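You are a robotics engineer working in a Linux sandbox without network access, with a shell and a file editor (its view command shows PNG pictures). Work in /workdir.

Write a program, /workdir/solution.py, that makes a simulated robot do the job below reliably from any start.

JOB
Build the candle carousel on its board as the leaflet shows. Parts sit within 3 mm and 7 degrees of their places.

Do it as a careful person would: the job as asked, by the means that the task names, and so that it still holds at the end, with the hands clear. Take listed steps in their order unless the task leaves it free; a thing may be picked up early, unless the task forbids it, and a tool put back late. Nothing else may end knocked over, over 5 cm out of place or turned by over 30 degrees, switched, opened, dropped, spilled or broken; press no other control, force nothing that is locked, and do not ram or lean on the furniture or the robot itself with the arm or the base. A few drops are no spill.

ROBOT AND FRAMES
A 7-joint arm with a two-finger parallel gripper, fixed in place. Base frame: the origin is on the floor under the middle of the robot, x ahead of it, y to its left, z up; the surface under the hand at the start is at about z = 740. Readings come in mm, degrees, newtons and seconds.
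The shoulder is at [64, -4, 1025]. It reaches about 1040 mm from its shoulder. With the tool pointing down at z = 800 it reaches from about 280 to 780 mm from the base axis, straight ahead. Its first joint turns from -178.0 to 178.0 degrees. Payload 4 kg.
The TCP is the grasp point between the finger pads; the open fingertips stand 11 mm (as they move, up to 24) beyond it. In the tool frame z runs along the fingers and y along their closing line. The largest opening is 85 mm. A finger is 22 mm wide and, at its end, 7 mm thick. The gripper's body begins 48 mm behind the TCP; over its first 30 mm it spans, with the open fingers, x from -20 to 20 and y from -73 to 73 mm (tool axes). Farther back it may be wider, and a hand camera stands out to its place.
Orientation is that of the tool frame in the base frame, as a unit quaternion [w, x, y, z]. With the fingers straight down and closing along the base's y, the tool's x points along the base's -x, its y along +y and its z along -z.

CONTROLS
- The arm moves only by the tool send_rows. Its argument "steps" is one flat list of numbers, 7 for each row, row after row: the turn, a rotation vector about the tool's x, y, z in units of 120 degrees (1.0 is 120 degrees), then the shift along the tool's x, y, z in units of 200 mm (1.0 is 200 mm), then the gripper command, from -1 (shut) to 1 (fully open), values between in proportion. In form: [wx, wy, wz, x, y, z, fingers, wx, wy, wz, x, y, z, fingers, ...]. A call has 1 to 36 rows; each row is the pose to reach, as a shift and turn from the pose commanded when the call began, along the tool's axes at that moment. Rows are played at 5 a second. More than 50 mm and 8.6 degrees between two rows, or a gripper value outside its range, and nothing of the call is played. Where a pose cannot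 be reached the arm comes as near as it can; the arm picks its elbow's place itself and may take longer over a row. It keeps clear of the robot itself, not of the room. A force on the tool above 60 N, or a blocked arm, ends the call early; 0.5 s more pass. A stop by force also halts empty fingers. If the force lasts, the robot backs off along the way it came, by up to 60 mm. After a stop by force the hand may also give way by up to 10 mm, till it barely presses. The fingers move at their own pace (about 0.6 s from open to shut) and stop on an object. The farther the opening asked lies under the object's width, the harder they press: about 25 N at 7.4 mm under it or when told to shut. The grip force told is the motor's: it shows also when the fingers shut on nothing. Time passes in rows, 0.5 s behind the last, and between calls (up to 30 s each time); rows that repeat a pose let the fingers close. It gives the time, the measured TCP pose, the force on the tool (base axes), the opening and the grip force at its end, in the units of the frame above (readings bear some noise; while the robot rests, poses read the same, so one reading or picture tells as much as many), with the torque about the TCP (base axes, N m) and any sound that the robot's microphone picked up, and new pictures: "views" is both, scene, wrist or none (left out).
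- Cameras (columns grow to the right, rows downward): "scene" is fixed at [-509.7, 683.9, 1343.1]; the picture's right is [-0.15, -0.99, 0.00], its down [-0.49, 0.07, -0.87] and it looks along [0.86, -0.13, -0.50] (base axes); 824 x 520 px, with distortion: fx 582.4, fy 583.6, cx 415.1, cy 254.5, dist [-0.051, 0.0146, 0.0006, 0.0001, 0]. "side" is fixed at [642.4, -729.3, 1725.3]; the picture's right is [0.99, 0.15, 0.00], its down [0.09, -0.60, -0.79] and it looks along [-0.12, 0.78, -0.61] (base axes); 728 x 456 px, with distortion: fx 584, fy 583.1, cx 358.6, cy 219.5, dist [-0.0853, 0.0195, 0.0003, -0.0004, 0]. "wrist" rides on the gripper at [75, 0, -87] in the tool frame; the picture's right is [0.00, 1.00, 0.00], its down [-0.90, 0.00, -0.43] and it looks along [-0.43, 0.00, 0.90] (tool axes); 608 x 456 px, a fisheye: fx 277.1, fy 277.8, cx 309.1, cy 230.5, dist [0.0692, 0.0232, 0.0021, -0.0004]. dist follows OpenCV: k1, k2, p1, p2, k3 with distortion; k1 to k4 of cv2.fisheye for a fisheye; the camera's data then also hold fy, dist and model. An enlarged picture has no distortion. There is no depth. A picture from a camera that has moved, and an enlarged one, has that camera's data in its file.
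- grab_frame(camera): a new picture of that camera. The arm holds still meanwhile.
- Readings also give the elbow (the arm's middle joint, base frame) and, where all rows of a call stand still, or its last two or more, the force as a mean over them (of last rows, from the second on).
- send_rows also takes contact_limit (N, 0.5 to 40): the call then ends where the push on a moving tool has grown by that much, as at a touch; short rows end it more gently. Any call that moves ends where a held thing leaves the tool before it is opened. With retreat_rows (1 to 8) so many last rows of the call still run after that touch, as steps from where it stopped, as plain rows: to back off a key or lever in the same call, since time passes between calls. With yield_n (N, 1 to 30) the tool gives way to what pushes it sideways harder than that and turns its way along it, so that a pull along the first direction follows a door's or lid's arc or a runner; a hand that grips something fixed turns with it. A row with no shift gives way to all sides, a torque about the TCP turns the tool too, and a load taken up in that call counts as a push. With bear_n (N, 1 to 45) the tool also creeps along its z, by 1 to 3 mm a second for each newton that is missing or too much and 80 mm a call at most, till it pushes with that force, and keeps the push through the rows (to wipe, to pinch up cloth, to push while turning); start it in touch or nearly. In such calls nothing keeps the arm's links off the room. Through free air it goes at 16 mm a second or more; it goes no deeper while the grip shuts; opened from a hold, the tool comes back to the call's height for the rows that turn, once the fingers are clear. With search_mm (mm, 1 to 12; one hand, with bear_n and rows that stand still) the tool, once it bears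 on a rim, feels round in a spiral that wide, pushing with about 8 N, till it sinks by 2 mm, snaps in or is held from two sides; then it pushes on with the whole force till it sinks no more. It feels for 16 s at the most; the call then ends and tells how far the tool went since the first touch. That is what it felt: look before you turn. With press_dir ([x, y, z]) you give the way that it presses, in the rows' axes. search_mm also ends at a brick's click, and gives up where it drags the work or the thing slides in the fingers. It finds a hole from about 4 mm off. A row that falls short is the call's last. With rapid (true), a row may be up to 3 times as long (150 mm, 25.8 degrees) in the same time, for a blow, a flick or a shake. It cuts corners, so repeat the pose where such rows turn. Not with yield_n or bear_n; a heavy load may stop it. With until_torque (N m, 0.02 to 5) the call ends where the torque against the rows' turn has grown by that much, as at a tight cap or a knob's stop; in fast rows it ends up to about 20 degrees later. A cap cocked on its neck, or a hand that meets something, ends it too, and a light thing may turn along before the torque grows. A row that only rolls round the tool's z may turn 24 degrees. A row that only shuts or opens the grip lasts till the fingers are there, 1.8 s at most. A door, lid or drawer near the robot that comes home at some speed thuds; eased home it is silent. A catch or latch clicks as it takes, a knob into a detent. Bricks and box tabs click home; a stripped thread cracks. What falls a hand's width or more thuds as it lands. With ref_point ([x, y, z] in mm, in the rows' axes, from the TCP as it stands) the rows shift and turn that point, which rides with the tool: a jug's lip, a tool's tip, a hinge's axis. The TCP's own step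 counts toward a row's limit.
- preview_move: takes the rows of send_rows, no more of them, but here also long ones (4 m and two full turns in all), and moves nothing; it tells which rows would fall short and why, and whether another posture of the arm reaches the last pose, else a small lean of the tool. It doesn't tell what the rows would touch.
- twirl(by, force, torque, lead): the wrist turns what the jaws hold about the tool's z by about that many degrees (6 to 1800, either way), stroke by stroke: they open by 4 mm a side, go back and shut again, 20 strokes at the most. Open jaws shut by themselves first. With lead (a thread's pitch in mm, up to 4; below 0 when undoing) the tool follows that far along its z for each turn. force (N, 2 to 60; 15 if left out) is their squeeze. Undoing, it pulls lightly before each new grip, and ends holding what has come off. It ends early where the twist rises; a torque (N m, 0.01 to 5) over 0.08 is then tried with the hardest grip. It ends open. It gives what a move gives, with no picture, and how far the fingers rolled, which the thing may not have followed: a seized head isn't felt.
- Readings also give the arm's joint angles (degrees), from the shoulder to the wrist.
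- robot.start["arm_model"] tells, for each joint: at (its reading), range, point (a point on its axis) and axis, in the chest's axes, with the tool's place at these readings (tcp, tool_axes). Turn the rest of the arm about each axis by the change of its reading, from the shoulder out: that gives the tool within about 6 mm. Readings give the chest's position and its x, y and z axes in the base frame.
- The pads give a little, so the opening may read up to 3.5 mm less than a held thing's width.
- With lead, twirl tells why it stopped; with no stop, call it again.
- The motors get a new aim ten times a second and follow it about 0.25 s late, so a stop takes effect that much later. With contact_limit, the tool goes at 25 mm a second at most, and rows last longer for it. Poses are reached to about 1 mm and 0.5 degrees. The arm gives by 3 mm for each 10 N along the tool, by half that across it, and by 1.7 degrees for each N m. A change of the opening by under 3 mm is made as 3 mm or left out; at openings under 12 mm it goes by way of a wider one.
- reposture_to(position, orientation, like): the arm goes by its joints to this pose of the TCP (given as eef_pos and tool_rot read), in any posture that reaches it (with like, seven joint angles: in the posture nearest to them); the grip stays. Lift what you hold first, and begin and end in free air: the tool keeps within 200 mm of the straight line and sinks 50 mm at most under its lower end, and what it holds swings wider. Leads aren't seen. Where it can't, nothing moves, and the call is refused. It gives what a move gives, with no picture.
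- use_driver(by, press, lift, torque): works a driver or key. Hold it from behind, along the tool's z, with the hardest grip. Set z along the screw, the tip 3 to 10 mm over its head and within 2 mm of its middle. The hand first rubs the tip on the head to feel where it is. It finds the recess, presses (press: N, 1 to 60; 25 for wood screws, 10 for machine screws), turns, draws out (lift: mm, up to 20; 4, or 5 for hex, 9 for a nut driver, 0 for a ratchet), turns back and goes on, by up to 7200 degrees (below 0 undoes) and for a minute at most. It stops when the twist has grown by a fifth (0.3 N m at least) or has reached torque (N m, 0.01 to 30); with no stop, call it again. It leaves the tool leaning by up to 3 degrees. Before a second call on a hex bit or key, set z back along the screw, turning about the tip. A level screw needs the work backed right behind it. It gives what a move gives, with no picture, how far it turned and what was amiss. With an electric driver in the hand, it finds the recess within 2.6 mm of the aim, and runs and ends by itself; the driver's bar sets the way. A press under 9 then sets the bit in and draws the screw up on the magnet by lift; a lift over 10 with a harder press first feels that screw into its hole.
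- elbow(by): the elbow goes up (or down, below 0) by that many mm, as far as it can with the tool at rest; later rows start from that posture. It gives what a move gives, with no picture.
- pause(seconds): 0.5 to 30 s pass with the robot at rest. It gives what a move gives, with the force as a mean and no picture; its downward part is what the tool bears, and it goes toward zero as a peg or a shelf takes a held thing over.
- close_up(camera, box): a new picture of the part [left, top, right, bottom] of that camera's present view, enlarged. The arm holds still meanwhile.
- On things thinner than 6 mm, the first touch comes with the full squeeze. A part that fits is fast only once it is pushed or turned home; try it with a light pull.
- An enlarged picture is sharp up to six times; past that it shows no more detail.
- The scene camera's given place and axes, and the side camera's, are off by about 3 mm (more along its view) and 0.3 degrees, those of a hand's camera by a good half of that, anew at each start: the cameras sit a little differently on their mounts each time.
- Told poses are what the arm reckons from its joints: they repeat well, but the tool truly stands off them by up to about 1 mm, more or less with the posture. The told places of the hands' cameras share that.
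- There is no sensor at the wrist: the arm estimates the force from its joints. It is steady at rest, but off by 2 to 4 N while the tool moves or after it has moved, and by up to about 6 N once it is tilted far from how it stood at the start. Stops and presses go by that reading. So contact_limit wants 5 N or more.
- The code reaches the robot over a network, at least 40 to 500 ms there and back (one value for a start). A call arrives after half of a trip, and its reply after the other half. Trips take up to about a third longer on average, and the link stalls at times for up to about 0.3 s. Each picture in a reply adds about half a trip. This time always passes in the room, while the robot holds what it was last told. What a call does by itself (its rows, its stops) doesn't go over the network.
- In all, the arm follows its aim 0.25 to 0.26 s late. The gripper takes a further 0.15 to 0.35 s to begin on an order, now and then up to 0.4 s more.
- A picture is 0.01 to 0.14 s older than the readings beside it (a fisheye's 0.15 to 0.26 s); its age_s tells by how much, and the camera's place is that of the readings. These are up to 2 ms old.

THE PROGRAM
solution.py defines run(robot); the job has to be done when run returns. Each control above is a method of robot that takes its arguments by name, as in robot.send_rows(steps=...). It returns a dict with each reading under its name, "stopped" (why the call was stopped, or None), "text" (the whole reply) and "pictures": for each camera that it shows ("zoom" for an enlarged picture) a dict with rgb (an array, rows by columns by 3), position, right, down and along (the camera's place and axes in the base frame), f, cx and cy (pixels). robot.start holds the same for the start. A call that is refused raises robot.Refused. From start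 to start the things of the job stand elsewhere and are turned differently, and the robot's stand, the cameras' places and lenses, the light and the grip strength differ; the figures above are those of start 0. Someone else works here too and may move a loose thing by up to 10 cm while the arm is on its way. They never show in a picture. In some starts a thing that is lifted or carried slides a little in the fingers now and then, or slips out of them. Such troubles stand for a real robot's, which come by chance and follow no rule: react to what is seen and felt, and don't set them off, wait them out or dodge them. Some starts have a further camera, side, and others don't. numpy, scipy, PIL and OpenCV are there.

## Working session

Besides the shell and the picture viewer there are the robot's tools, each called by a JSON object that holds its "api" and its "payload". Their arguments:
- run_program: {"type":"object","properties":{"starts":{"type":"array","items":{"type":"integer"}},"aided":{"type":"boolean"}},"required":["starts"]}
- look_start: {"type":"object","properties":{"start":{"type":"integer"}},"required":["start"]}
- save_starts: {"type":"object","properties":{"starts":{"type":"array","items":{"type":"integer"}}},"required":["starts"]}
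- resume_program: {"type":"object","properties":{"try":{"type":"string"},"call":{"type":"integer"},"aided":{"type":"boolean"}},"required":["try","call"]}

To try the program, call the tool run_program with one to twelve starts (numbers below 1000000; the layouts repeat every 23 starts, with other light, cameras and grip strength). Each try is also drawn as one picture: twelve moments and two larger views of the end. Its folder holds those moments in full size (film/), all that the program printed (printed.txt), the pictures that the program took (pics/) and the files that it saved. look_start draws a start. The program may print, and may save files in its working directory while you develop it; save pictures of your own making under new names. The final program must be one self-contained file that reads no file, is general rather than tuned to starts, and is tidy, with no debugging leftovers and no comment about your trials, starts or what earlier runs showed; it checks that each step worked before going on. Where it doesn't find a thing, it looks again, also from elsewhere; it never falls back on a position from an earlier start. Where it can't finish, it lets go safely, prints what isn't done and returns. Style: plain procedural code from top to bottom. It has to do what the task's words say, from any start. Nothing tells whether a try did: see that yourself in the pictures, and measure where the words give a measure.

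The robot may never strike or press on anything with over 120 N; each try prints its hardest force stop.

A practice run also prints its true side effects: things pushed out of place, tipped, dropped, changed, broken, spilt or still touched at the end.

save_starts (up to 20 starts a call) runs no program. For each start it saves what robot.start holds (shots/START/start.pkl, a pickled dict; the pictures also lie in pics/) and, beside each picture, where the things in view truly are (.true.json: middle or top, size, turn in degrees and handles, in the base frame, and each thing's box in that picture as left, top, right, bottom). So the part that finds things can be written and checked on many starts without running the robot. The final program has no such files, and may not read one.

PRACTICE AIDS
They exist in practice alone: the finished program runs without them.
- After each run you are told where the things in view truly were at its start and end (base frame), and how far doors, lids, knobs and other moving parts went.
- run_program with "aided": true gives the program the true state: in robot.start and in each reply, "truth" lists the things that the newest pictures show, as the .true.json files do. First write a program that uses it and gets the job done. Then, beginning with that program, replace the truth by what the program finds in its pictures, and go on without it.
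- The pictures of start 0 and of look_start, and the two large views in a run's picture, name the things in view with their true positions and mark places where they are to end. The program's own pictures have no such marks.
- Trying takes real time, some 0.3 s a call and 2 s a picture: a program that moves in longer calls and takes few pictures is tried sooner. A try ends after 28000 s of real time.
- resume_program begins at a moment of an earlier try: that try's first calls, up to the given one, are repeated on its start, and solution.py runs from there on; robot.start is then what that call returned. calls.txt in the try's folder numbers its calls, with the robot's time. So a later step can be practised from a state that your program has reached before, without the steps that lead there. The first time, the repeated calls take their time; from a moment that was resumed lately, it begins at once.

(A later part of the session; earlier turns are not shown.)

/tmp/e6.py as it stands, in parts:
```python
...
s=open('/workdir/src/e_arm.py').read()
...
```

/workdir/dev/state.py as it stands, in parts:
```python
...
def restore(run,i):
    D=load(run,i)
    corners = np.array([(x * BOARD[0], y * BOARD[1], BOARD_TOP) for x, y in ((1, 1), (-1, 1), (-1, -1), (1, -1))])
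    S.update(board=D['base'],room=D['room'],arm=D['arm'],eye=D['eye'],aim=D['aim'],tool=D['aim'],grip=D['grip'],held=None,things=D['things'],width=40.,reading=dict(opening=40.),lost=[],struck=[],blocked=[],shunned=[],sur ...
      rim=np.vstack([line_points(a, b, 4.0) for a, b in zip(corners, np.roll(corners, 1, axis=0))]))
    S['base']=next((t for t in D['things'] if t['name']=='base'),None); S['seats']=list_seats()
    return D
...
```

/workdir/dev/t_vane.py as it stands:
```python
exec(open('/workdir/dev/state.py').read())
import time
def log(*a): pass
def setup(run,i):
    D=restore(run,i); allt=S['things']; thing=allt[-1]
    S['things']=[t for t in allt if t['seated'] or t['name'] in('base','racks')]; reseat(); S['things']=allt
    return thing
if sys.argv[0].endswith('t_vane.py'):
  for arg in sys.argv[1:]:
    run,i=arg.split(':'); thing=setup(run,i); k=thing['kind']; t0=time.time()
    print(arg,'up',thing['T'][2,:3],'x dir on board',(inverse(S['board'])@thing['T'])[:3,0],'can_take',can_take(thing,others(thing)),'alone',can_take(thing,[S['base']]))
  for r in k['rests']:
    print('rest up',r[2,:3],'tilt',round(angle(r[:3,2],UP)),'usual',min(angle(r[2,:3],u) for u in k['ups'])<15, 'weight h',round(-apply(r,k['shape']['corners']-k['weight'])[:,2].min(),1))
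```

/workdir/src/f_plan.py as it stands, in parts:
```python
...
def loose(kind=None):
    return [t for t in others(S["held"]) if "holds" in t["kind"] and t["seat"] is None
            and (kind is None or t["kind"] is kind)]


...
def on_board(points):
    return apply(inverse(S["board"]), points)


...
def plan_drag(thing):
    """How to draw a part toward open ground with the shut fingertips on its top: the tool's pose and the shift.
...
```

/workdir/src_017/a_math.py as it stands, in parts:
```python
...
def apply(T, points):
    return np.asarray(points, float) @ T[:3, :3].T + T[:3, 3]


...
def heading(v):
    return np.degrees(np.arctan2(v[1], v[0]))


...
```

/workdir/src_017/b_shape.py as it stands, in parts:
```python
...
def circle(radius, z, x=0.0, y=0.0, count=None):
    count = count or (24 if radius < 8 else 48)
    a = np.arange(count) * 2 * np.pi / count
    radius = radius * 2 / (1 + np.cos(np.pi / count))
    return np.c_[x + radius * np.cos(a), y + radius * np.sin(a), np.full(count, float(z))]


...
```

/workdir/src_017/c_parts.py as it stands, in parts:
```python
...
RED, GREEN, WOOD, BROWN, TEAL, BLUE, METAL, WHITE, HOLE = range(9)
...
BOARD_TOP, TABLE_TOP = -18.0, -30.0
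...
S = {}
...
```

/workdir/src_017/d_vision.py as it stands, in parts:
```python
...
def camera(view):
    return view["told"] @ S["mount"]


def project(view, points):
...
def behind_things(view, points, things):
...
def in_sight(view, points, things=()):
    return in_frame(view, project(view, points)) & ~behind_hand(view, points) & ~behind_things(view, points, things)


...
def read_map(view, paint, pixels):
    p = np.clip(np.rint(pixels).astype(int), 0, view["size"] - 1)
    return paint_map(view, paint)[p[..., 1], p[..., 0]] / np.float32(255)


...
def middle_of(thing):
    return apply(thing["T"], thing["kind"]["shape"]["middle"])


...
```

```bash
cd /workdir; cat > /tmp/t20.py <<'E'
exec(open('/workdir/dev/t_vane.py').read().split("if sys.argv")[0])
th=setup('017_start20','100')
print(S['arm']); print(S['board'][:3,3], heading(S['board'][:3,0]))
print(th['kind']['name'], middle_of(th), th['T'].round(2))
why(th)
why(th,[S['base']])
print(plan_drag(th))
for t in loose(): print(t['kind']['name'], on_board(middle_of(t)).round())
print(on_board(S['room']).min(0),on_board(S['room']).max(0))
E
python /tmp/t20.py; python dev/show.py 017_start20 100; cat src/c_parts.py
```

```text
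{'shoulder': array([  59.9,   -0.1, 1024.7]), 'side': np.float64(1.1951234585218573), 'upper': np.float64(420.7454109554735), 'fore': np.float64(314.33215489332815), 'hand': np.float64(309.500039217055)}
[384.89 399.83 770.13] -44.92983795653634
spindle [861.65 316.37 752.76] [[ -0.31   0.64   0.7  800.74]
 [  0.16  -0.69   0.7  255.08]
 [  0.94   0.33   0.12 742.62]
 [  0.     0.     0.     1.  ]]
spindle at [396.48 277.62 -17.26] r 862 up [0.94 0.33 0.12] low 0.5 n 9286 ease ok 1403 max 34.0 ground ok 1772 both 156 hand max -11.0 0 of 156
       [(('room',), 78)]
spindle at [396.48 277.62 -17.26] r 862 up [0.94 0.33 0.12] low 0.5 n 9286 ease ok 1403 max 34.0 ground ok 1772 both 156 hand max -11.0 0 of 156
       [(('room',), 78)]
None
hub [-199.  -30.    7.]
vane [-262.   84.   -0.]
vane [-354.   84.   -0.]
vane [-170.   84.   -1.]
vane [-216.   84.    8.]
vane [-308.   84.   -1.]
vane [473.  71. -26.]
spindle [396. 278. -17.]
[-490.  175.  -30.] [445.  493.4 240. ]


# ---------------------------------------------------------------- the kit and the hand

RED, GREEN, WOOD, BROWN, TEAL, BLUE, METAL, WHITE, HOLE = range(9)
PAINTS = np.array([  # hue from, to, fading over; its drift with saturation; least saturation; least chroma
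    [-8, 6, 4, 20, 0.30, 0.08], [100, 162, 12, 0, 0.30, 0.05], [28, 57, 3, -15, 0.15, 0.20],
    [8, 25, 4, 0, 0.13, 0.06], [170, 197, 8, 0, 0.18, 0.08], [203, 222, 6, 0, 0.12, 0.05]]
    + 3 * [[0, 0, 1, 0, 1, 1]], np.float32)
BOARD = (380.0, 164.0)
BOARD_TOP, TABLE_TOP = -18.0, -30.0
RACKS = [(150, 320, 101, 131, 4), (150, 320, 19, 45, -6), (278, 328, -97, -47, -2), (-372, -105, 24, 46, -2),
         (95, 104, -13, 13, -8), (-104, -95, -13, 13, -8), (-13, 13, 95, 104, -8), (-13, 13, -104, -95, -8)]
X_AXIS, Y_AXIS = np.eye(3)[:2]
S = {}


def hole(radius, z, x=0.0, y=0.0, side=1):
    return HOLE, circle(radius, z, x, y), side * UP


def tip_reach(width):
    """How far the fingertips stand beyond the TCP at this opening."""
    return np.sqrt(57.15 ** 2 - (width / 2 - 4.9) ** 2) - 32.5


def hand_boxes(width):
    """Boxes (x, y, z ranges) round the half of the hand on the tool's +y; the camera comes last."""
    h, t = width / 2, tip_reach(width)
    return np.array([
        (-11, 11, h, h + 7, t - 38, t), (-7.5, 7.5, h, h + 13.5, t - 38, t - 5),
        (-15, 15, h, h + 17, t - 58, t - 37), (-15, 15, h + 10, h + 32, t - 62, t - 43),
        (-20, 20, h, 52 + 0.27 * width, -50, t - 50), (-20, 20, 0, 62 + 0.15 * width, -100, -48),
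        (-39, 39, 0, 43, -170, -98), (-48, 48, 0, 48, -350, -170), (-55, -29, 0, 18, -121, -82),
        (35, 79, 0, 46, -168, -134), (38, 98, 0, 18, -125, -82)], float)


def resting_turns(kind):
    """Rotations in which the part lies steady on a flat top."""
    corners = kind["shape"]["corners"] - kind["weight"]
    found = [UP] if kind["name"] == "tree" else []
    for up in -unit(np.unique(ConvexHull(corners).equations[:, :3].round(4), axis=0)):
        near = circle(0.1, 1, count=24) @ swing(UP, up).T
        if kind["round"]:
            up = np.array([np.hypot(up[0], up[1]), 0, up[2]])
            near = np.array([turn("y", a)[:3, :3] @ up for a in (-5, 5)])
        heights = -(unit(np.vstack([up, near])) @ corners.T).min(1)
        if heights.argmin() == 0 and all(angle(up, twin[:3, :3] @ other) > 12 for other in found for twin in kind["twins"]):
            found.append(up)
    return [pose(swing(up, UP)) for up in found]


def patch(width, axis, x=(0, 0), y=(0, 0), z=(0, 0), cost=0.0):
    """A place to grip: the points where the pads touch, seen along the closing axis."""
    points = np.stack(np.meshgrid(*[np.linspace(a, b, int(b - a) + 1) for a, b in (x, y, z)]), -1)
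    return dict(width=width, axis=axis, points=points.reshape(-1, 3), cost=cost)


def describe(name, paint, pieces, marks=(), twins=1, weight=(0, 0, 0), **more):
    """twins: in how many turns about its z the part looks the same; 0 for any."""
    kind = dict(name=name, paint=paint, shape=make_shape(pieces, marks), round=twins not in (1, 2), count=twins,
                twins=[turn("z", 360 * k / max(twins, 1)) for k in range(max(twins, 1))],
                weight=np.array(weight, float), outlines={}, turns={}, **more)
    cloud = kind["shape"]["cloud"]
    kind["cloud"] = cloud[thinned(cloud, 3.0)]
    if name == "beam":
        kind["twins"] += [T @ shift(0, 0, 11) @ turn("x", 180) for T in kind["twins"]]
    kind["rests"] = resting_turns(kind) if "holds" in more else [np.eye(4)]
    S["kinds"][name] = kind
    return kind


def describe_kit():
    """Shapes of the parts. number: how many the kit has. sink: how deep a part goes into its seat.
    ups: which way is up in the part as it commonly lies. squeeze: how far the fingers may shut on
    a soft part. firm: where a part bears a fingertip without tipping. The base's origin is the middle of its top."""
    S["kinds"] = {}
    corner = 94.8 / np.cos(np.pi / 8)
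    octagon = [(corner * np.cos(a), corner * np.sin(a)) for a in np.radians(22.5 + 45 * np.arange(8))]
    describe("base", BROWN, [(BROWN, prism(octagon, -18, 0))],
             [hole(8.35, -1), hole(5.2, -1, 66), hole(5.2, -1, -66)]
             + [(METAL, circle(19.6, -1, x, y), UP) for x in (-50, 50) for y in (-50, 50)], 2, ups=[UP])
    describe("racks", TEAL, [(TEAL, block(*r[:4], BOARD_TOP, r[4])) for r in RACKS])

    slot = np.array([(16, -2.55, 14.2), (26, -2.55, 14.2), (26, 2.55, 14.2), (16, 2.55, 14.2)])
    describe("hub", RED, [(RED, lathe((29.7, 0), (29.7, 16))), (RED, lathe((9, 16), (9, 35.5), (3.2, 39))),
                          (RED, lathe((3.2, 39), (5.7, 45), (0.8, 52)))],
             [(HOLE, apply(turn("z", a), slot), UP) for a in range(0, 360, 60)], 6, (0, 0, 10),
             holds=[patch(18, Y_AXIS, z=(19, 35.5)), patch(59.4, Y_AXIS, z=(1, 15), cost=1.5)],
             number=1, sink=26, ups=[UP])
    describe("post", RED, [(WOOD, lathe((4.2, 0), (5, 1), (5, 13))), (RED, lathe((8.9, 13), (8.9, 21.5), (7.2, 25))),
                           (RED, lathe((7.2, 25), (7.9, 30), (7.9, 111), (7.2, 116))),
                           (RED, lathe((7.2, 116), (8.9, 119.5), (8.9, 128))),
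                           (WOOD, lathe((4, 128), (4, 140.8), (3.2, 142)))], twins=0, weight=(0, 0, 70),
             holds=[patch(17.8, Y_AXIS, z=(119.5, 128)), patch(15.8, Y_AXIS, z=(80, 102), cost=0.3)],
             number=2, sink=13, ups=[X_AXIS])
    skin = describe("tealight", RED, [(METAL, lathe((18.9, 0), (18.9, 18)))], [(RED, circle(18.2, 17.9), UP)],
                    0, (0, 0, 9), holds=[patch(37.8, Y_AXIS, z=(0, 18))], number=4, sink=6, ups=[UP],
                    squeeze=2.5)["shape"]["skin"]
    skin[skin[:, 5] > 0.9, 6] = RED
    describe("tree", GREEN, [(WOOD, lathe((2.2, 0), (3, 0.8), (3, 8))), (WOOD, lathe((7, 8), (7, 16))),
                             (GREEN, lathe((13.35, 16), (13.35, 21.2), (7.5, 33.7))),
                             (GREEN, lathe((11.3, 33.7), (11.3, 39.3), (5.2, 51.4))),
                             (GREEN, lathe((8.8, 51.4), (8.8, 58.1), (0.7, 74)))], twins=0, weight=(0, 0, 34),
             holds=[patch(22.6, Y_AXIS, z=(33.7, 39.3)), patch(26.7, Y_AXIS, z=(16, 21.2), cost=0.3),
                    patch(17.6, Y_AXIS, z=(51.4, 58.1), cost=1.0)],
             number=3, sink=8, ups=[UP, X_AXIS])
    describe("turntable", WHITE, [(WOOD, lathe((7, 0), (8, 1), (8, 14.6))), (WHITE, lathe((45.7, 14.6), (45.7, 25))),
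                                  (WHITE, lathe((10, 25), (10, 47)))],
             [hole(3.2, 24.1, *(turn("z", a)[:2, 0] * 30.8)) for a in (0, 120, 240)]
             + [hole(3.1, 45.2), (WHITE, circle(45.7, 25), UP)], 3, (0, 0, 20),
             holds=[patch(20, Y_AXIS, z=(28, 46)), patch(16, Y_AXIS, z=(1, 12), cost=1.5),
                    patch(10.4, UP, x=(30, 44), y=(-7, 7), z=(19.8, 19.8), cost=2.5)],
             number=1, sink=10, ups=[UP])
    outline = [(a * x, b * y) for a in (1, -1) for b in (1, -1) for x, y in ((81.7, 6), (75.7, 12))]
    describe("beam", BROWN, [(BROWN, prism(outline, 0, 11))],
             [hole(r, 5.5 + side * z, x, side=side) for side in (1, -1)
              for r, z, x in ((4.5, 4, 66), (4.5, 4, -66), (3.35, 4.5, 0))], 2, (0, 0, 5.5),
             holds=[patch(24, Y_AXIS, x=(x - 9, x + 9), z=(1, 10), cost=abs(x) / 40) for x in (0, -20, 20, -40, 40)]
             + [patch(11, UP, x=(-9, 9), y=(-11, 11), z=(5.5, 5.5), cost=1.5)], number=1, sink=14, ups=[UP])
    describe("spindle", WOOD, [(WOOD, lathe((1.25, 0), (2.75, 3), (2.75, 120))),
                               (WOOD, lathe((5, 120), (7.5, 124), (7.5, 138))),
                               (WOOD, lathe((7.5, 138), (19, 144), (19, 148))),
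                               (WOOD, lathe((4, 148), (4, 172.5), (3.1, 174)))], twins=0, weight=(0, 0, 95),
             holds=[patch(8, Y_AXIS, z=(153, 172))]
             + [patch(5.5, Y_AXIS, z=(z - 10, z + 10), cost=(130 - z) / 60) for z in (100, 75, 50, 25)],
             number=1, sink=109, ups=[X_AXIS])
    half = [(22, 5.55), (89.5, 19.8), (93, 19.3), (96.7, 16.4), (100.5, 8.1), (102.2, 0)]
    blade = apply(shift(0, 0, 5.9) @ turn("x", 30), prism(half + [(x, -y) for x, y in half[:-1]], -0.9, 0.9))
    peg = np.vstack([block(-4.5, 4.5, -2.3, 2.3, -13, 0), block(-3.8, 3.8, -1.6, 1.6, -14, -13)])
    describe("vane", WOOD, [(WOOD, block(-5, 28, -4.9, 4.9, 0, 12)), (WOOD, peg), (WOOD, blade)], weight=(38, 0, 5),
             holds=[patch(9.8, Y_AXIS, x=(-1, 17), z=(1, 11)), patch(12, UP, x=(10, 27), y=(-4, 4), z=(6, 6), cost=0.5)],
             number=6, sink=14, firm=np.array([14, 0, 6]), ups=[(0.1, -0.97, 0.2), (-0.13, -0.64, 0.76), (0, 0.3, -0.95)])
```

View /workdir/v/s.png

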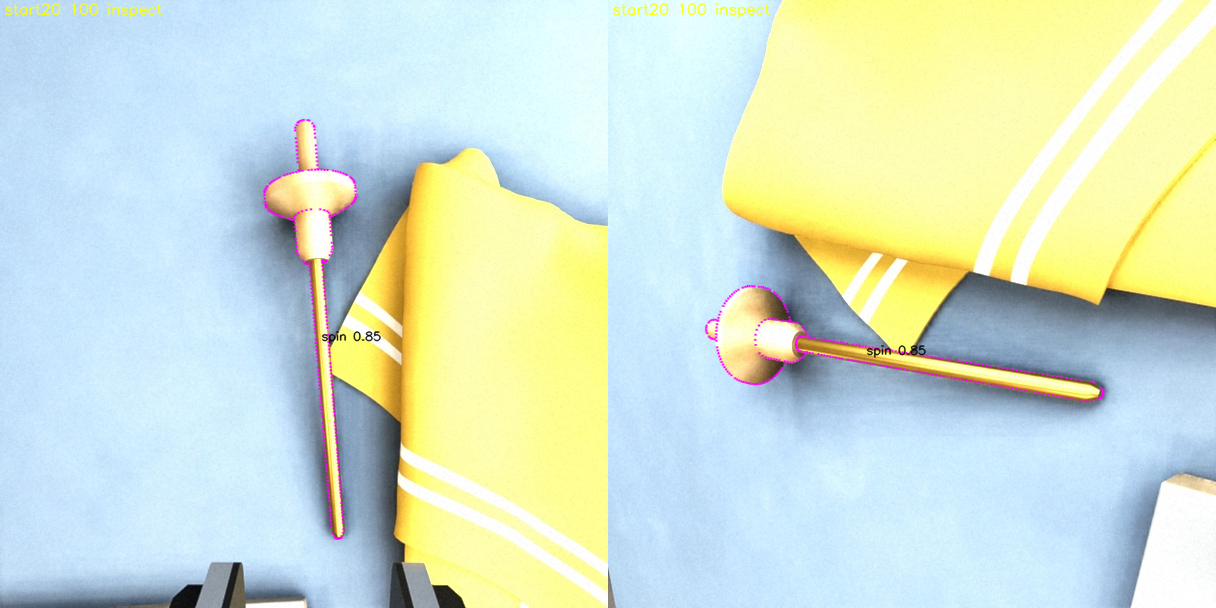

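```bash
cd /workdir; cat > /tmp/t21.py <<'E'
exec(open('/workdir/dev/t_vane.py').read().split("if sys.argv")[0])
import glob
runs=sorted(glob.glob('/workdir/runs/017_start*'))+sorted(glob.glob('/workdir/runs/016_start*'))
img=np.full((4*330,6*320,3),255,np.uint8)
for n,r in enumerate(runs):
    run=r.split('/')[-1]
    f=sorted(glob.glob(r+'/keep/*survey*'))
    if not f: print(run,'no survey'); continue
    i=os.path.basename(f[0])[:3]
    D=restore(run,i)
    P=on_board(S['room']); e=P[P[:,2]<-29]
    ox,oy=(n%6)*320+190,(n//6)*330+200
    cv2.rectangle(img,(ox-95,oy-41),(ox+95,oy+41),(0,0,0),1)
    for x,y,_ in e: cv2.circle(img,(int(ox+x/4),int(oy-y/4)),1,(0,0,255),-1)
    cv2.putText(img,run,(ox-150,oy+70),0,0.5,(0,0,0))
    print(run,len(e),e[:,0].min().round(),e[:,0].max().round(),e[:,1].min().round(),e[:,1].max().round())
cv2.imwrite('/workdir/v/s.png',img)
E
python /tmp/t21.py
```

```text
Traceback (most recent call last):
  File "/tmp/t21.py", line 9, in <module>
    i=os.path.basename(f[0])[:3]
      ^^
NameError: name 'os' is not defined. Did you forget to import 'os'?
```

View /workdir/v/s.png

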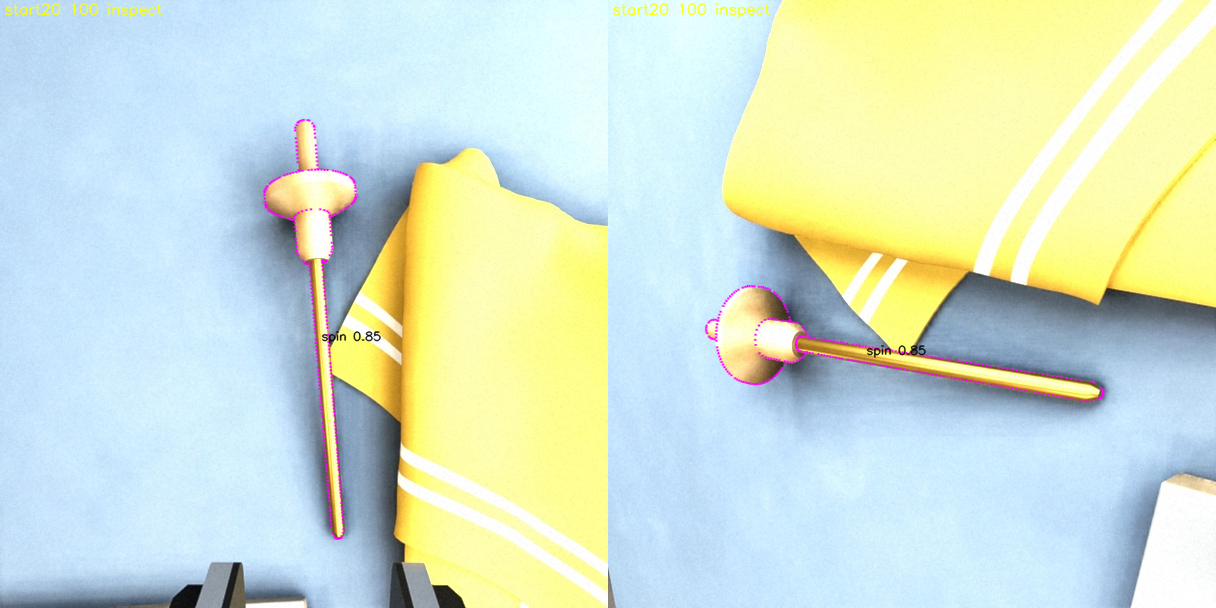

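```bash
cd /workdir; sed -i 's/^import glob/import glob,os/; s/i=os.path.basename(f\[0\])\[:3\]/i=os.path.basename(f[0])[:3]/' /tmp/t21.py; python /tmp/t21.py
```

```text
017_start101 95 -465.0 5.0 285.0 385.0
017_start103 102 -535.0 -30.0 240.0 385.0
017_start105 105 -650.0 -130.0 225.0 385.0
017_start107 102 -650.0 -145.0 175.0 305.0
017_start109 120 -615.0 -20.0 200.0 385.0
017_start111 97 -540.0 -60.0 230.0 375.0
017_start20 167 -490.0 445.0 175.0 380.0
017_start21 115 -650.0 -80.0 210.0 370.0
017_start22 93 -485.0 -25.0 350.0 385.0
017_start95 67 -435.0 -55.0 330.0 385.0
017_start97 105 -625.0 -105.0 200.0 380.0
017_start99 95 -530.0 -60.0 235.0 385.0
016_start51 105 -625.0 -105.0 200.0 380.0
016_start53 94 -530.0 -65.0 235.0 375.0
016_start70 97 -490.0 -10.0 200.0 385.0
016_start71 95 -500.0 -30.0 280.0 380.0
016_start73 116 -585.0 350.0 245.0 385.0
016_start75 90 -495.0 -20.0 215.0 385.0
016_start77 96 -505.0 -30.0 215.0 375.0
016_start79 100 -650.0 -155.0 275.0 380.0
016_start81 96 -650.0 -175.0 260.0 350.0
016_start83 90 -410.0 35.0 300.0 365.0
016_start85 97 -530.0 -50.0 265.0 380.0
016_start87 98 -625.0 -140.0 220.0 365.0
```

View /workdir/v/s.png

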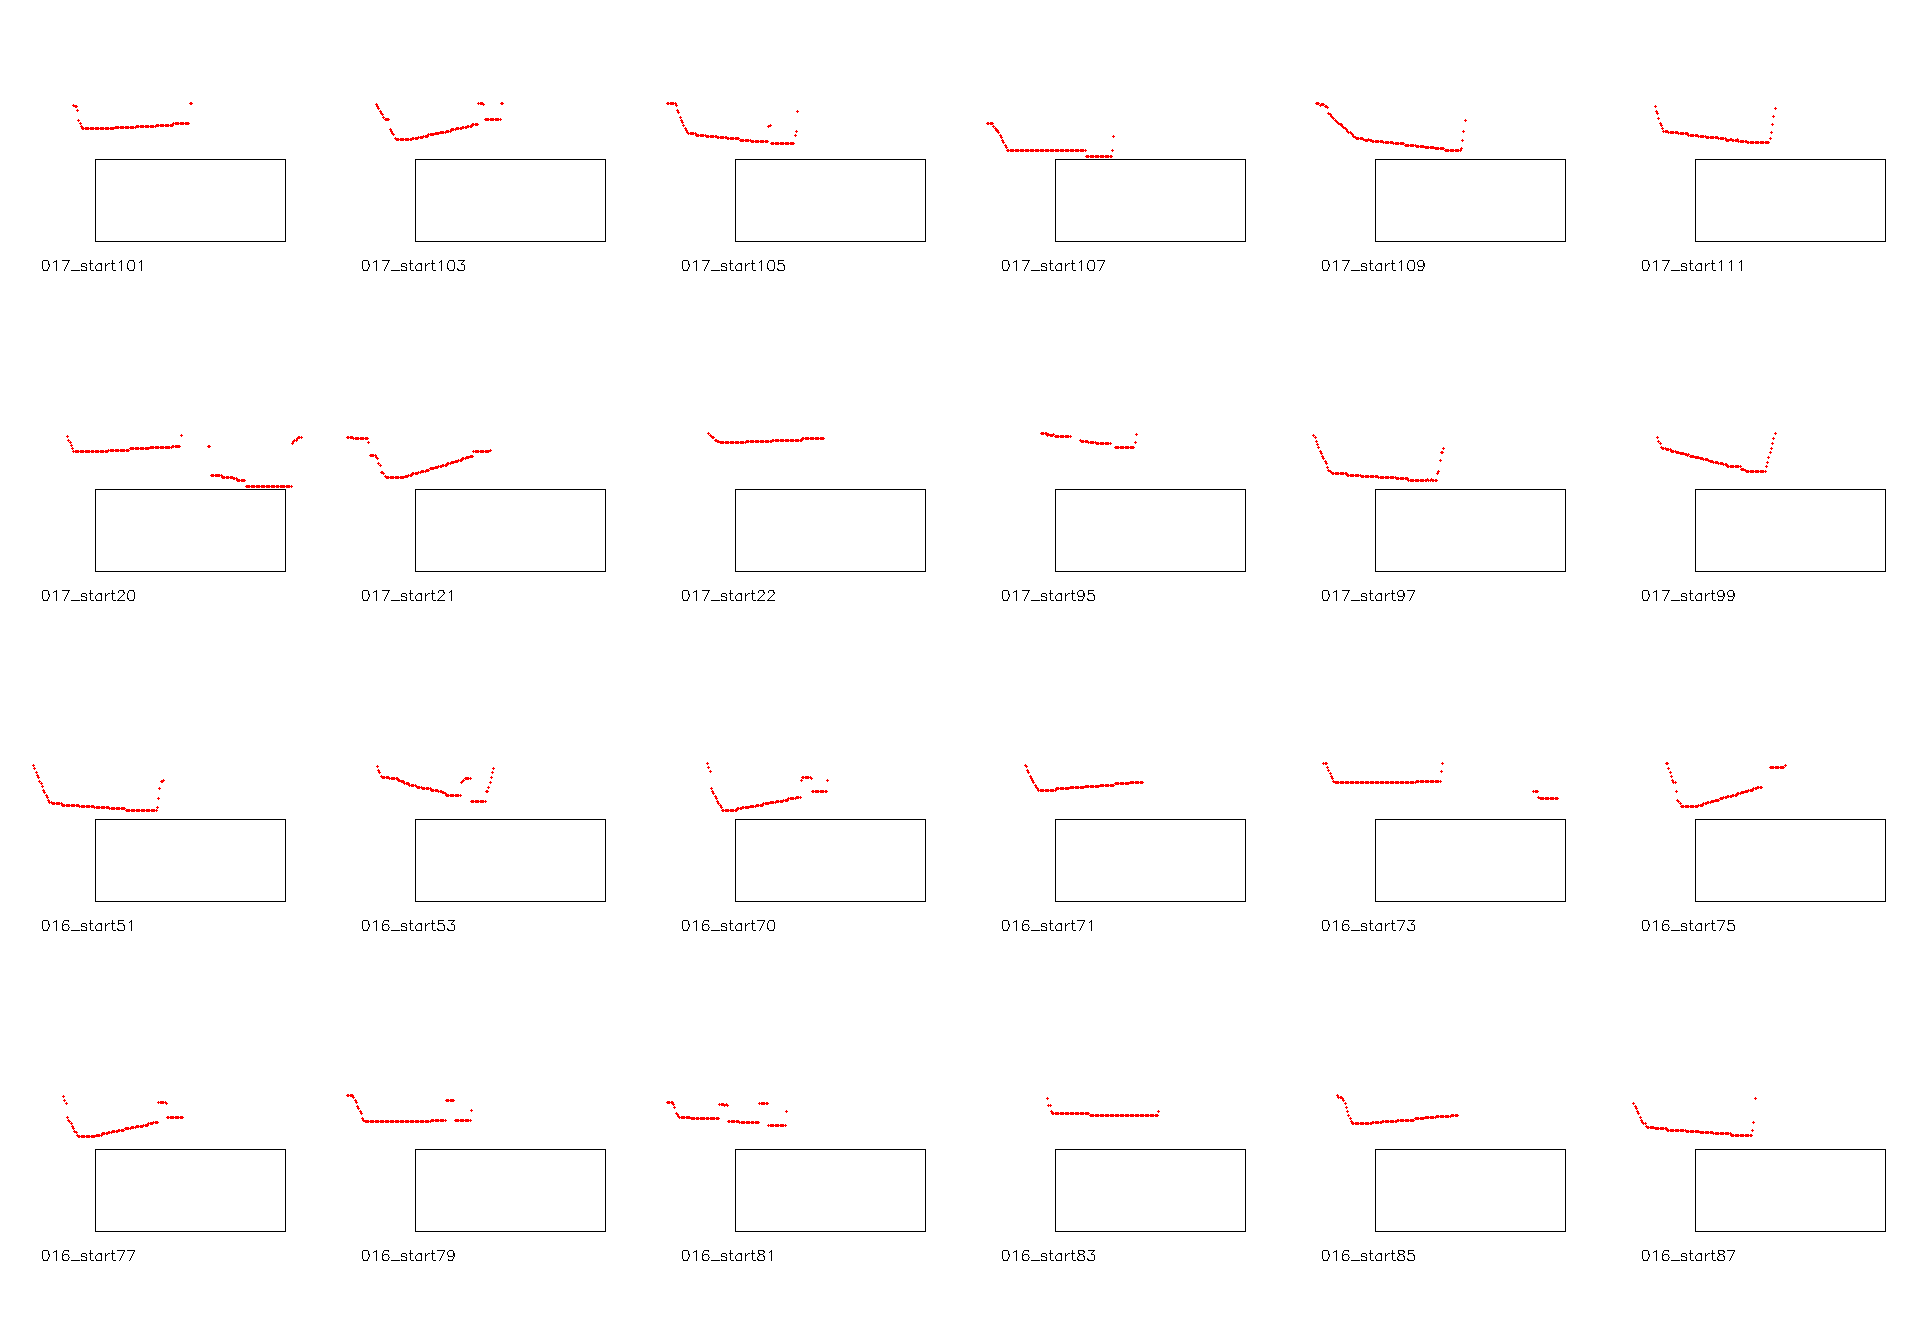

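```bash
cd /workdir; ls runs/017_start20/keep | grep survey; ls runs/016_start73/keep | grep survey; python dev/show.py 017_start20 1 f=0.62 c=4; sed -n 1,110p src/d_vision.py
```

```text
002_survey.pkl
002_survey.pkl
318_survey.pkl


# ---------------------------------------------------------------- pictures

def make_view(picture, tool, opening):
    R = Rotation.from_matrix(np.array([picture["right"], picture["down"], picture["along"]]).T).as_matrix()
    rgb = np.ascontiguousarray(picture["rgb"])
    view = dict(told=pose(R, picture["position"]), tool=tool, opening=opening, levels=[rgb], maps={},
                f=np.array([picture["f"], picture.get("fy") or picture["f"]], float),
                centre=np.array([picture["cx"], picture["cy"]], float), size=np.array(rgb.shape[1::-1]),
                bend=picture["dist"] if picture.get("model") == "fisheye" else None)
    for _ in range(3):
        view["levels"].append(cv2.pyrDown(view["levels"][-1]))
    return view


def camera(view):
    return view["told"] @ S["mount"]


def project(view, points):
    Y = apply(inverse(camera(view)), points)
    if view["bend"] is None:
        return Y[..., :2] / np.maximum(Y[..., 2:], 1.0) * view["f"] + view["centre"]
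    r = np.hypot(Y[..., 0], Y[..., 1]) + 1e-9
    a = np.minimum(np.arctan2(r, Y[..., 2]), 1.5)
    k1, k2, k3, k4 = view["bend"]
    b = a * a
    return Y[..., :2] * (a * (1 + b * (k1 + b * (k2 + b * (k3 + b * k4)))) / r)[..., None] * view["f"] + view["centre"]


def sight_lines(view, pixels):
    p = (np.asarray(pixels, float) - view["centre"]) / view["f"]
    if view["bend"] is None:
        return unit(np.c_[p, np.ones(len(p))]) @ camera(view)[:3, :3].T
    grid = np.linspace(0, 1.5, 300)
    r = np.linalg.norm(p, axis=1)
    a = np.interp(r, grid * np.polyval([*view["bend"][::-1], 1], grid * grid), grid)
    return np.c_[unit(p) * np.sin(a)[:, None], np.cos(a)] @ camera(view)[:3, :3].T


def on_level(view, pixels, z):
    eye, rays = camera(view)[:3, 3], sight_lines(view, pixels)
    return eye + rays * ((z - eye[2]) / np.minimum(rays[:, 2], -0.05))[:, None]


def in_frame(view, pixels, margin=4):
    inside = ((pixels > margin) & (pixels < view["size"] - 1 - margin)).all(-1)
    if view["bend"] is not None:
        inside &= np.linalg.norm(pixels - view["centre"], axis=-1) < 315
    return inside


def behind_hand(view, points):
    if view["tool"] is None:
        return np.zeros(len(points), bool)
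    boxes = hand_boxes(view["opening"])[:6] + [-1, 1, -1, 1, -1, 1]
    boxes = np.vstack([boxes, boxes * [1, 1, -1, -1, 1, 1]])
    back = inverse(view["tool"])
    eye = apply(back, camera(view)[:3, 3])
    rays = (apply(back, points) - eye)[:, None] + 1e-9
    a, b = (boxes[:, ::2] - eye) / rays, (boxes[:, 1::2] - eye) / rays
    enter, leave = np.minimum(a, b).max(2), np.maximum(a, b).min(2)
    return ((enter < leave) & (enter > 0) & (enter < 1)).any(1)


def behind_things(view, points, things):
    hidden = np.zeros(len(points), bool)
    for thing in things:
        shape, back = thing["kind"]["shape"], inverse(thing["T"])
        eye = apply(back, camera(view)[:3, 3])
        rays = apply(back, points) - eye
        near = np.linalg.norm(np.cross(unit(rays), shape["middle"] - eye), axis=1) < shape["radius"]
        for solid in shape["solids"] if near.any() else []:
            hidden[near] |= ray_entry(solid, eye, rays[near]) < 1 - 2.0 / np.linalg.norm(rays[near], axis=1)
    return hidden


def in_sight(view, points, things=()):
    return in_frame(view, project(view, points)) & ~behind_hand(view, points) & ~behind_things(view, points, things)


def likeness(rgb, paint):
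    """From 0 to 1, how well colours (rows x columns x 3) pass for a paint, or for one paint a row."""
    hsv = cv2.cvtColor(rgb.astype(np.float32) / S["grey"], cv2.COLOR_RGB2HSV)
    hue, saturation, value = wrap(hsv[..., 0] - 120) + 120, hsv[..., 1], hsv[..., 2]
    paint = np.reshape(paint, (-1, 1))
    low, high, fade, drift, least, chroma = np.moveaxis(PAINTS[paint], -1, 0)
    hue = hue - drift * (saturation - 0.6)
    like = (np.clip(np.minimum(hue - low, high - hue) / fade + 1, 0, 1)
            * np.clip((saturation / least - 0.6) / 0.4, 0, 1) * np.clip((saturation * value / chroma - 0.6) / 0.4, 0, 1))
    like = np.where(paint == METAL, np.clip((0.35 - saturation) / 0.15, 0, 1), like)
    return np.where(paint == WHITE, np.clip((value * (1 - 1.5 * saturation) - 0.75) / 0.65, 0, 1), like)


def darkness(rgb):
    """1 where colours are too dark to tell their paint, 0 where they are not."""
    return np.clip((34 - rgb.max(-1)) / 14, 0, 1)


def paint_map(view, paint):
    if paint not in view["maps"]:
        like = likeness(cv2.GaussianBlur(view["levels"][0], (0, 0), 0.7), paint)
        view["maps"][paint] = cv2.GaussianBlur((255 * like).astype(np.uint8), (0, 0), 1.0)
    return view["maps"][paint]


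def read_map(view, paint, pixels):
    p = np.clip(np.rint(pixels).astype(int), 0, view["size"] - 1)
    return paint_map(view, paint)[p[..., 1], p[..., 0]] / np.float32(255)
```

View /workdir/v/s.png

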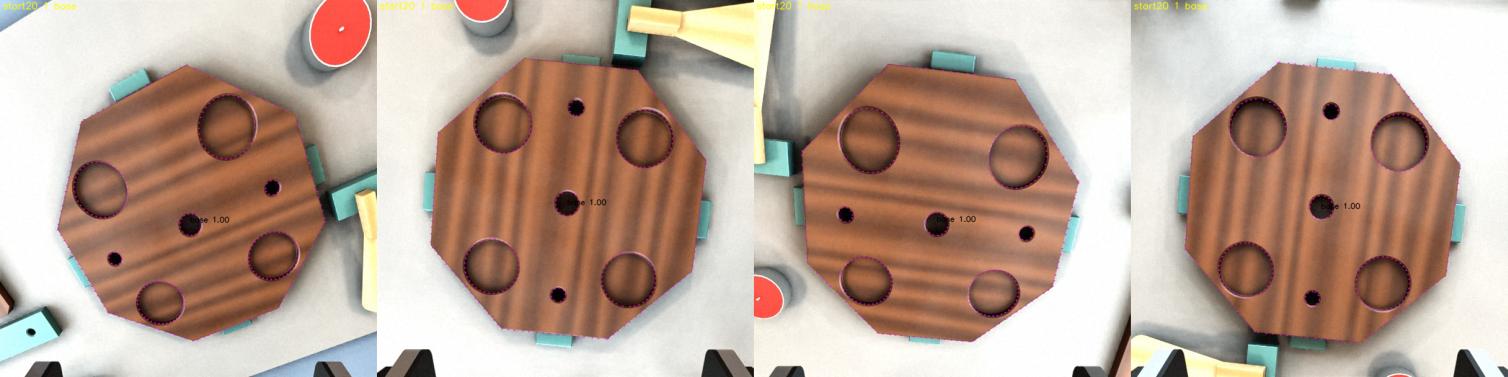

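```bash
cd /workdir; python dev/show.py 017_start20 2 f=0.7 c=4
```

```text
(no output)
```

View /workdir/v/s.png

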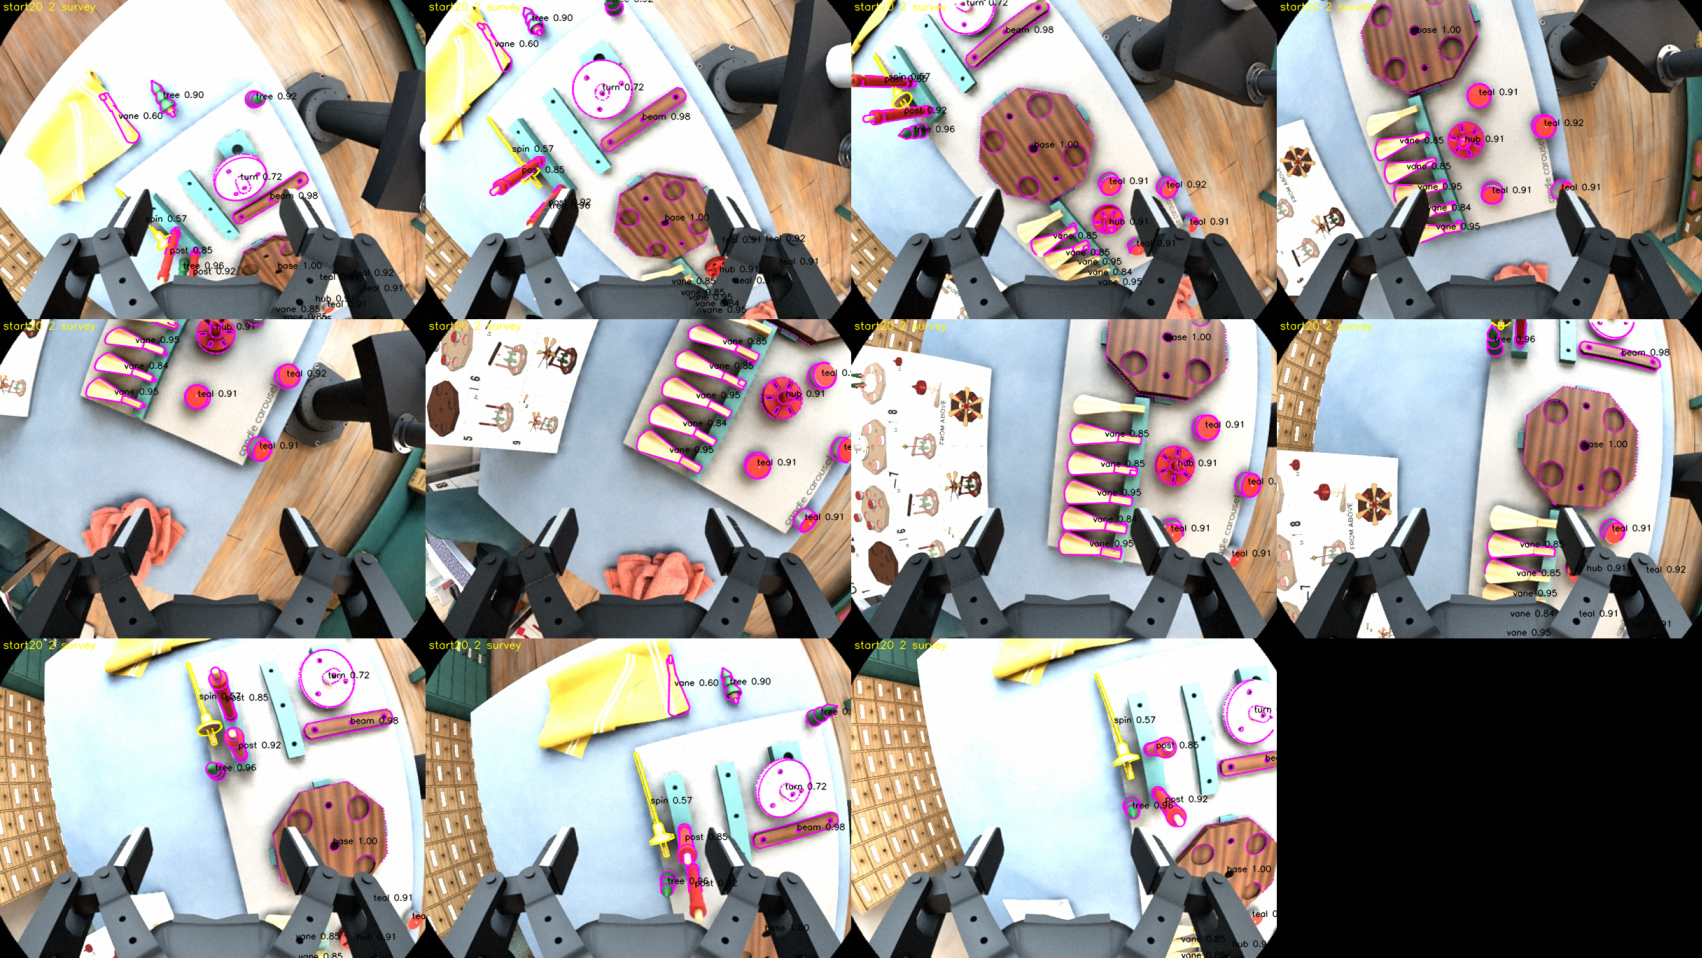

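```bash
cd /workdir; cat > /tmp/t22.py <<'E'
exec(open('/workdir/dev/t_vane.py').read().split("if sys.argv")[0])
import glob,os
grid = np.stack(np.meshgrid(np.arange(-650, 450, 5.0), np.arange(175, 400, 5.0), [TABLE_TOP]), -1)[:, :, 0]
def maps(views):
    points = apply(S["board"], grid.reshape(-1, 3))
    W=np.zeros(len(points)); Bl=np.zeros(len(points)); Bf=np.zeros(len(points))
    for view in views:
        seen = np.flatnonzero(in_sight(view, points))
        seen = seen[~behind_things(view, points[seen], loose())]
        px=project(view, points[seen])
        paper = read_map(view, METAL, px) * read_map(view, WHITE, px)
        blue=read_map(view, BLUE, px)
        W[seen]+=paper>0.35; Bl[seen]+=blue*(paper<=0.35)
        facing=(grid.reshape(-1,3)[seen]-on_board(camera(view)[:3,3]))@[0,1,-0.42]>0
        Bf[seen]+=(blue>0.8)*facing
    return W,Bl,Bf
def edge_of(votes):
    paper = cv2.morphologyEx(np.uint8(votes > 0).reshape(grid.shape[:2]), cv2.MORPH_CLOSE, np.ones((7, 7)))
    paper = cv2.morphologyEx(paper, cv2.MORPH_OPEN, np.ones((6, 12)))
    return paper
runs=sorted(glob.glob('/workdir/runs/017_start*'))+sorted(glob.glob('/workdir/runs/016_start*'))+sorted(glob.glob('/workdir/runs/015_start*'))
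rows=[]
for n,r in enumerate(runs):
    run=r.split('/')[-1]
    f=sorted(glob.glob(r+'/keep/*survey*'))
    if not f: continue
    D=restore(run,os.path.basename(f[0])[:3])
    W,Bl,Bf=maps(D['views'])
    if run=='017_start20':
        D=restore(run,'085'); W2,Bl2,Bf2=maps(D['views'])
    a=edge_of(W-Bl); b=edge_of(W-Bl-6*Bf)
    im=np.dstack([np.uint8(Bf.reshape(a.shape)>0)*120,a*200,b*255])[::-1]
    im=cv2.resize(im,None,fx=2,fy=2,interpolation=0); im=cv2.copyMakeBorder(im,3,14,3,3,0,value=(80,80,80))
    cv2.putText(im,run,(4,im.shape[0]-3),0,0.4,(255,255,255)); rows.append(im)
    if run=='017_start20':
        b=edge_of(W-Bl-6*Bf+W2-Bl2-6*Bf2)
        im=np.dstack([np.uint8((Bf+Bf2).reshape(a.shape)>0)*120,a*200,b*255])[::-1]
        im=cv2.resize(im,None,fx=2,fy=2,interpolation=0); im=cv2.copyMakeBorder(im,3,14,3,3,0,value=(80,80,80))
        cv2.putText(im,run+' + search',(4,im.shape[0]-3),0,0.4,(255,255,255)); rows.append(im)
while len(rows)%4: rows.append(rows[0]*0)
cv2.imwrite('/workdir/v/s.png',np.vstack([np.hstack(rows[i:i+4]) for i in range(0,len(rows),4)]))
E
python /tmp/t22.py
```

```text
(no output)
```

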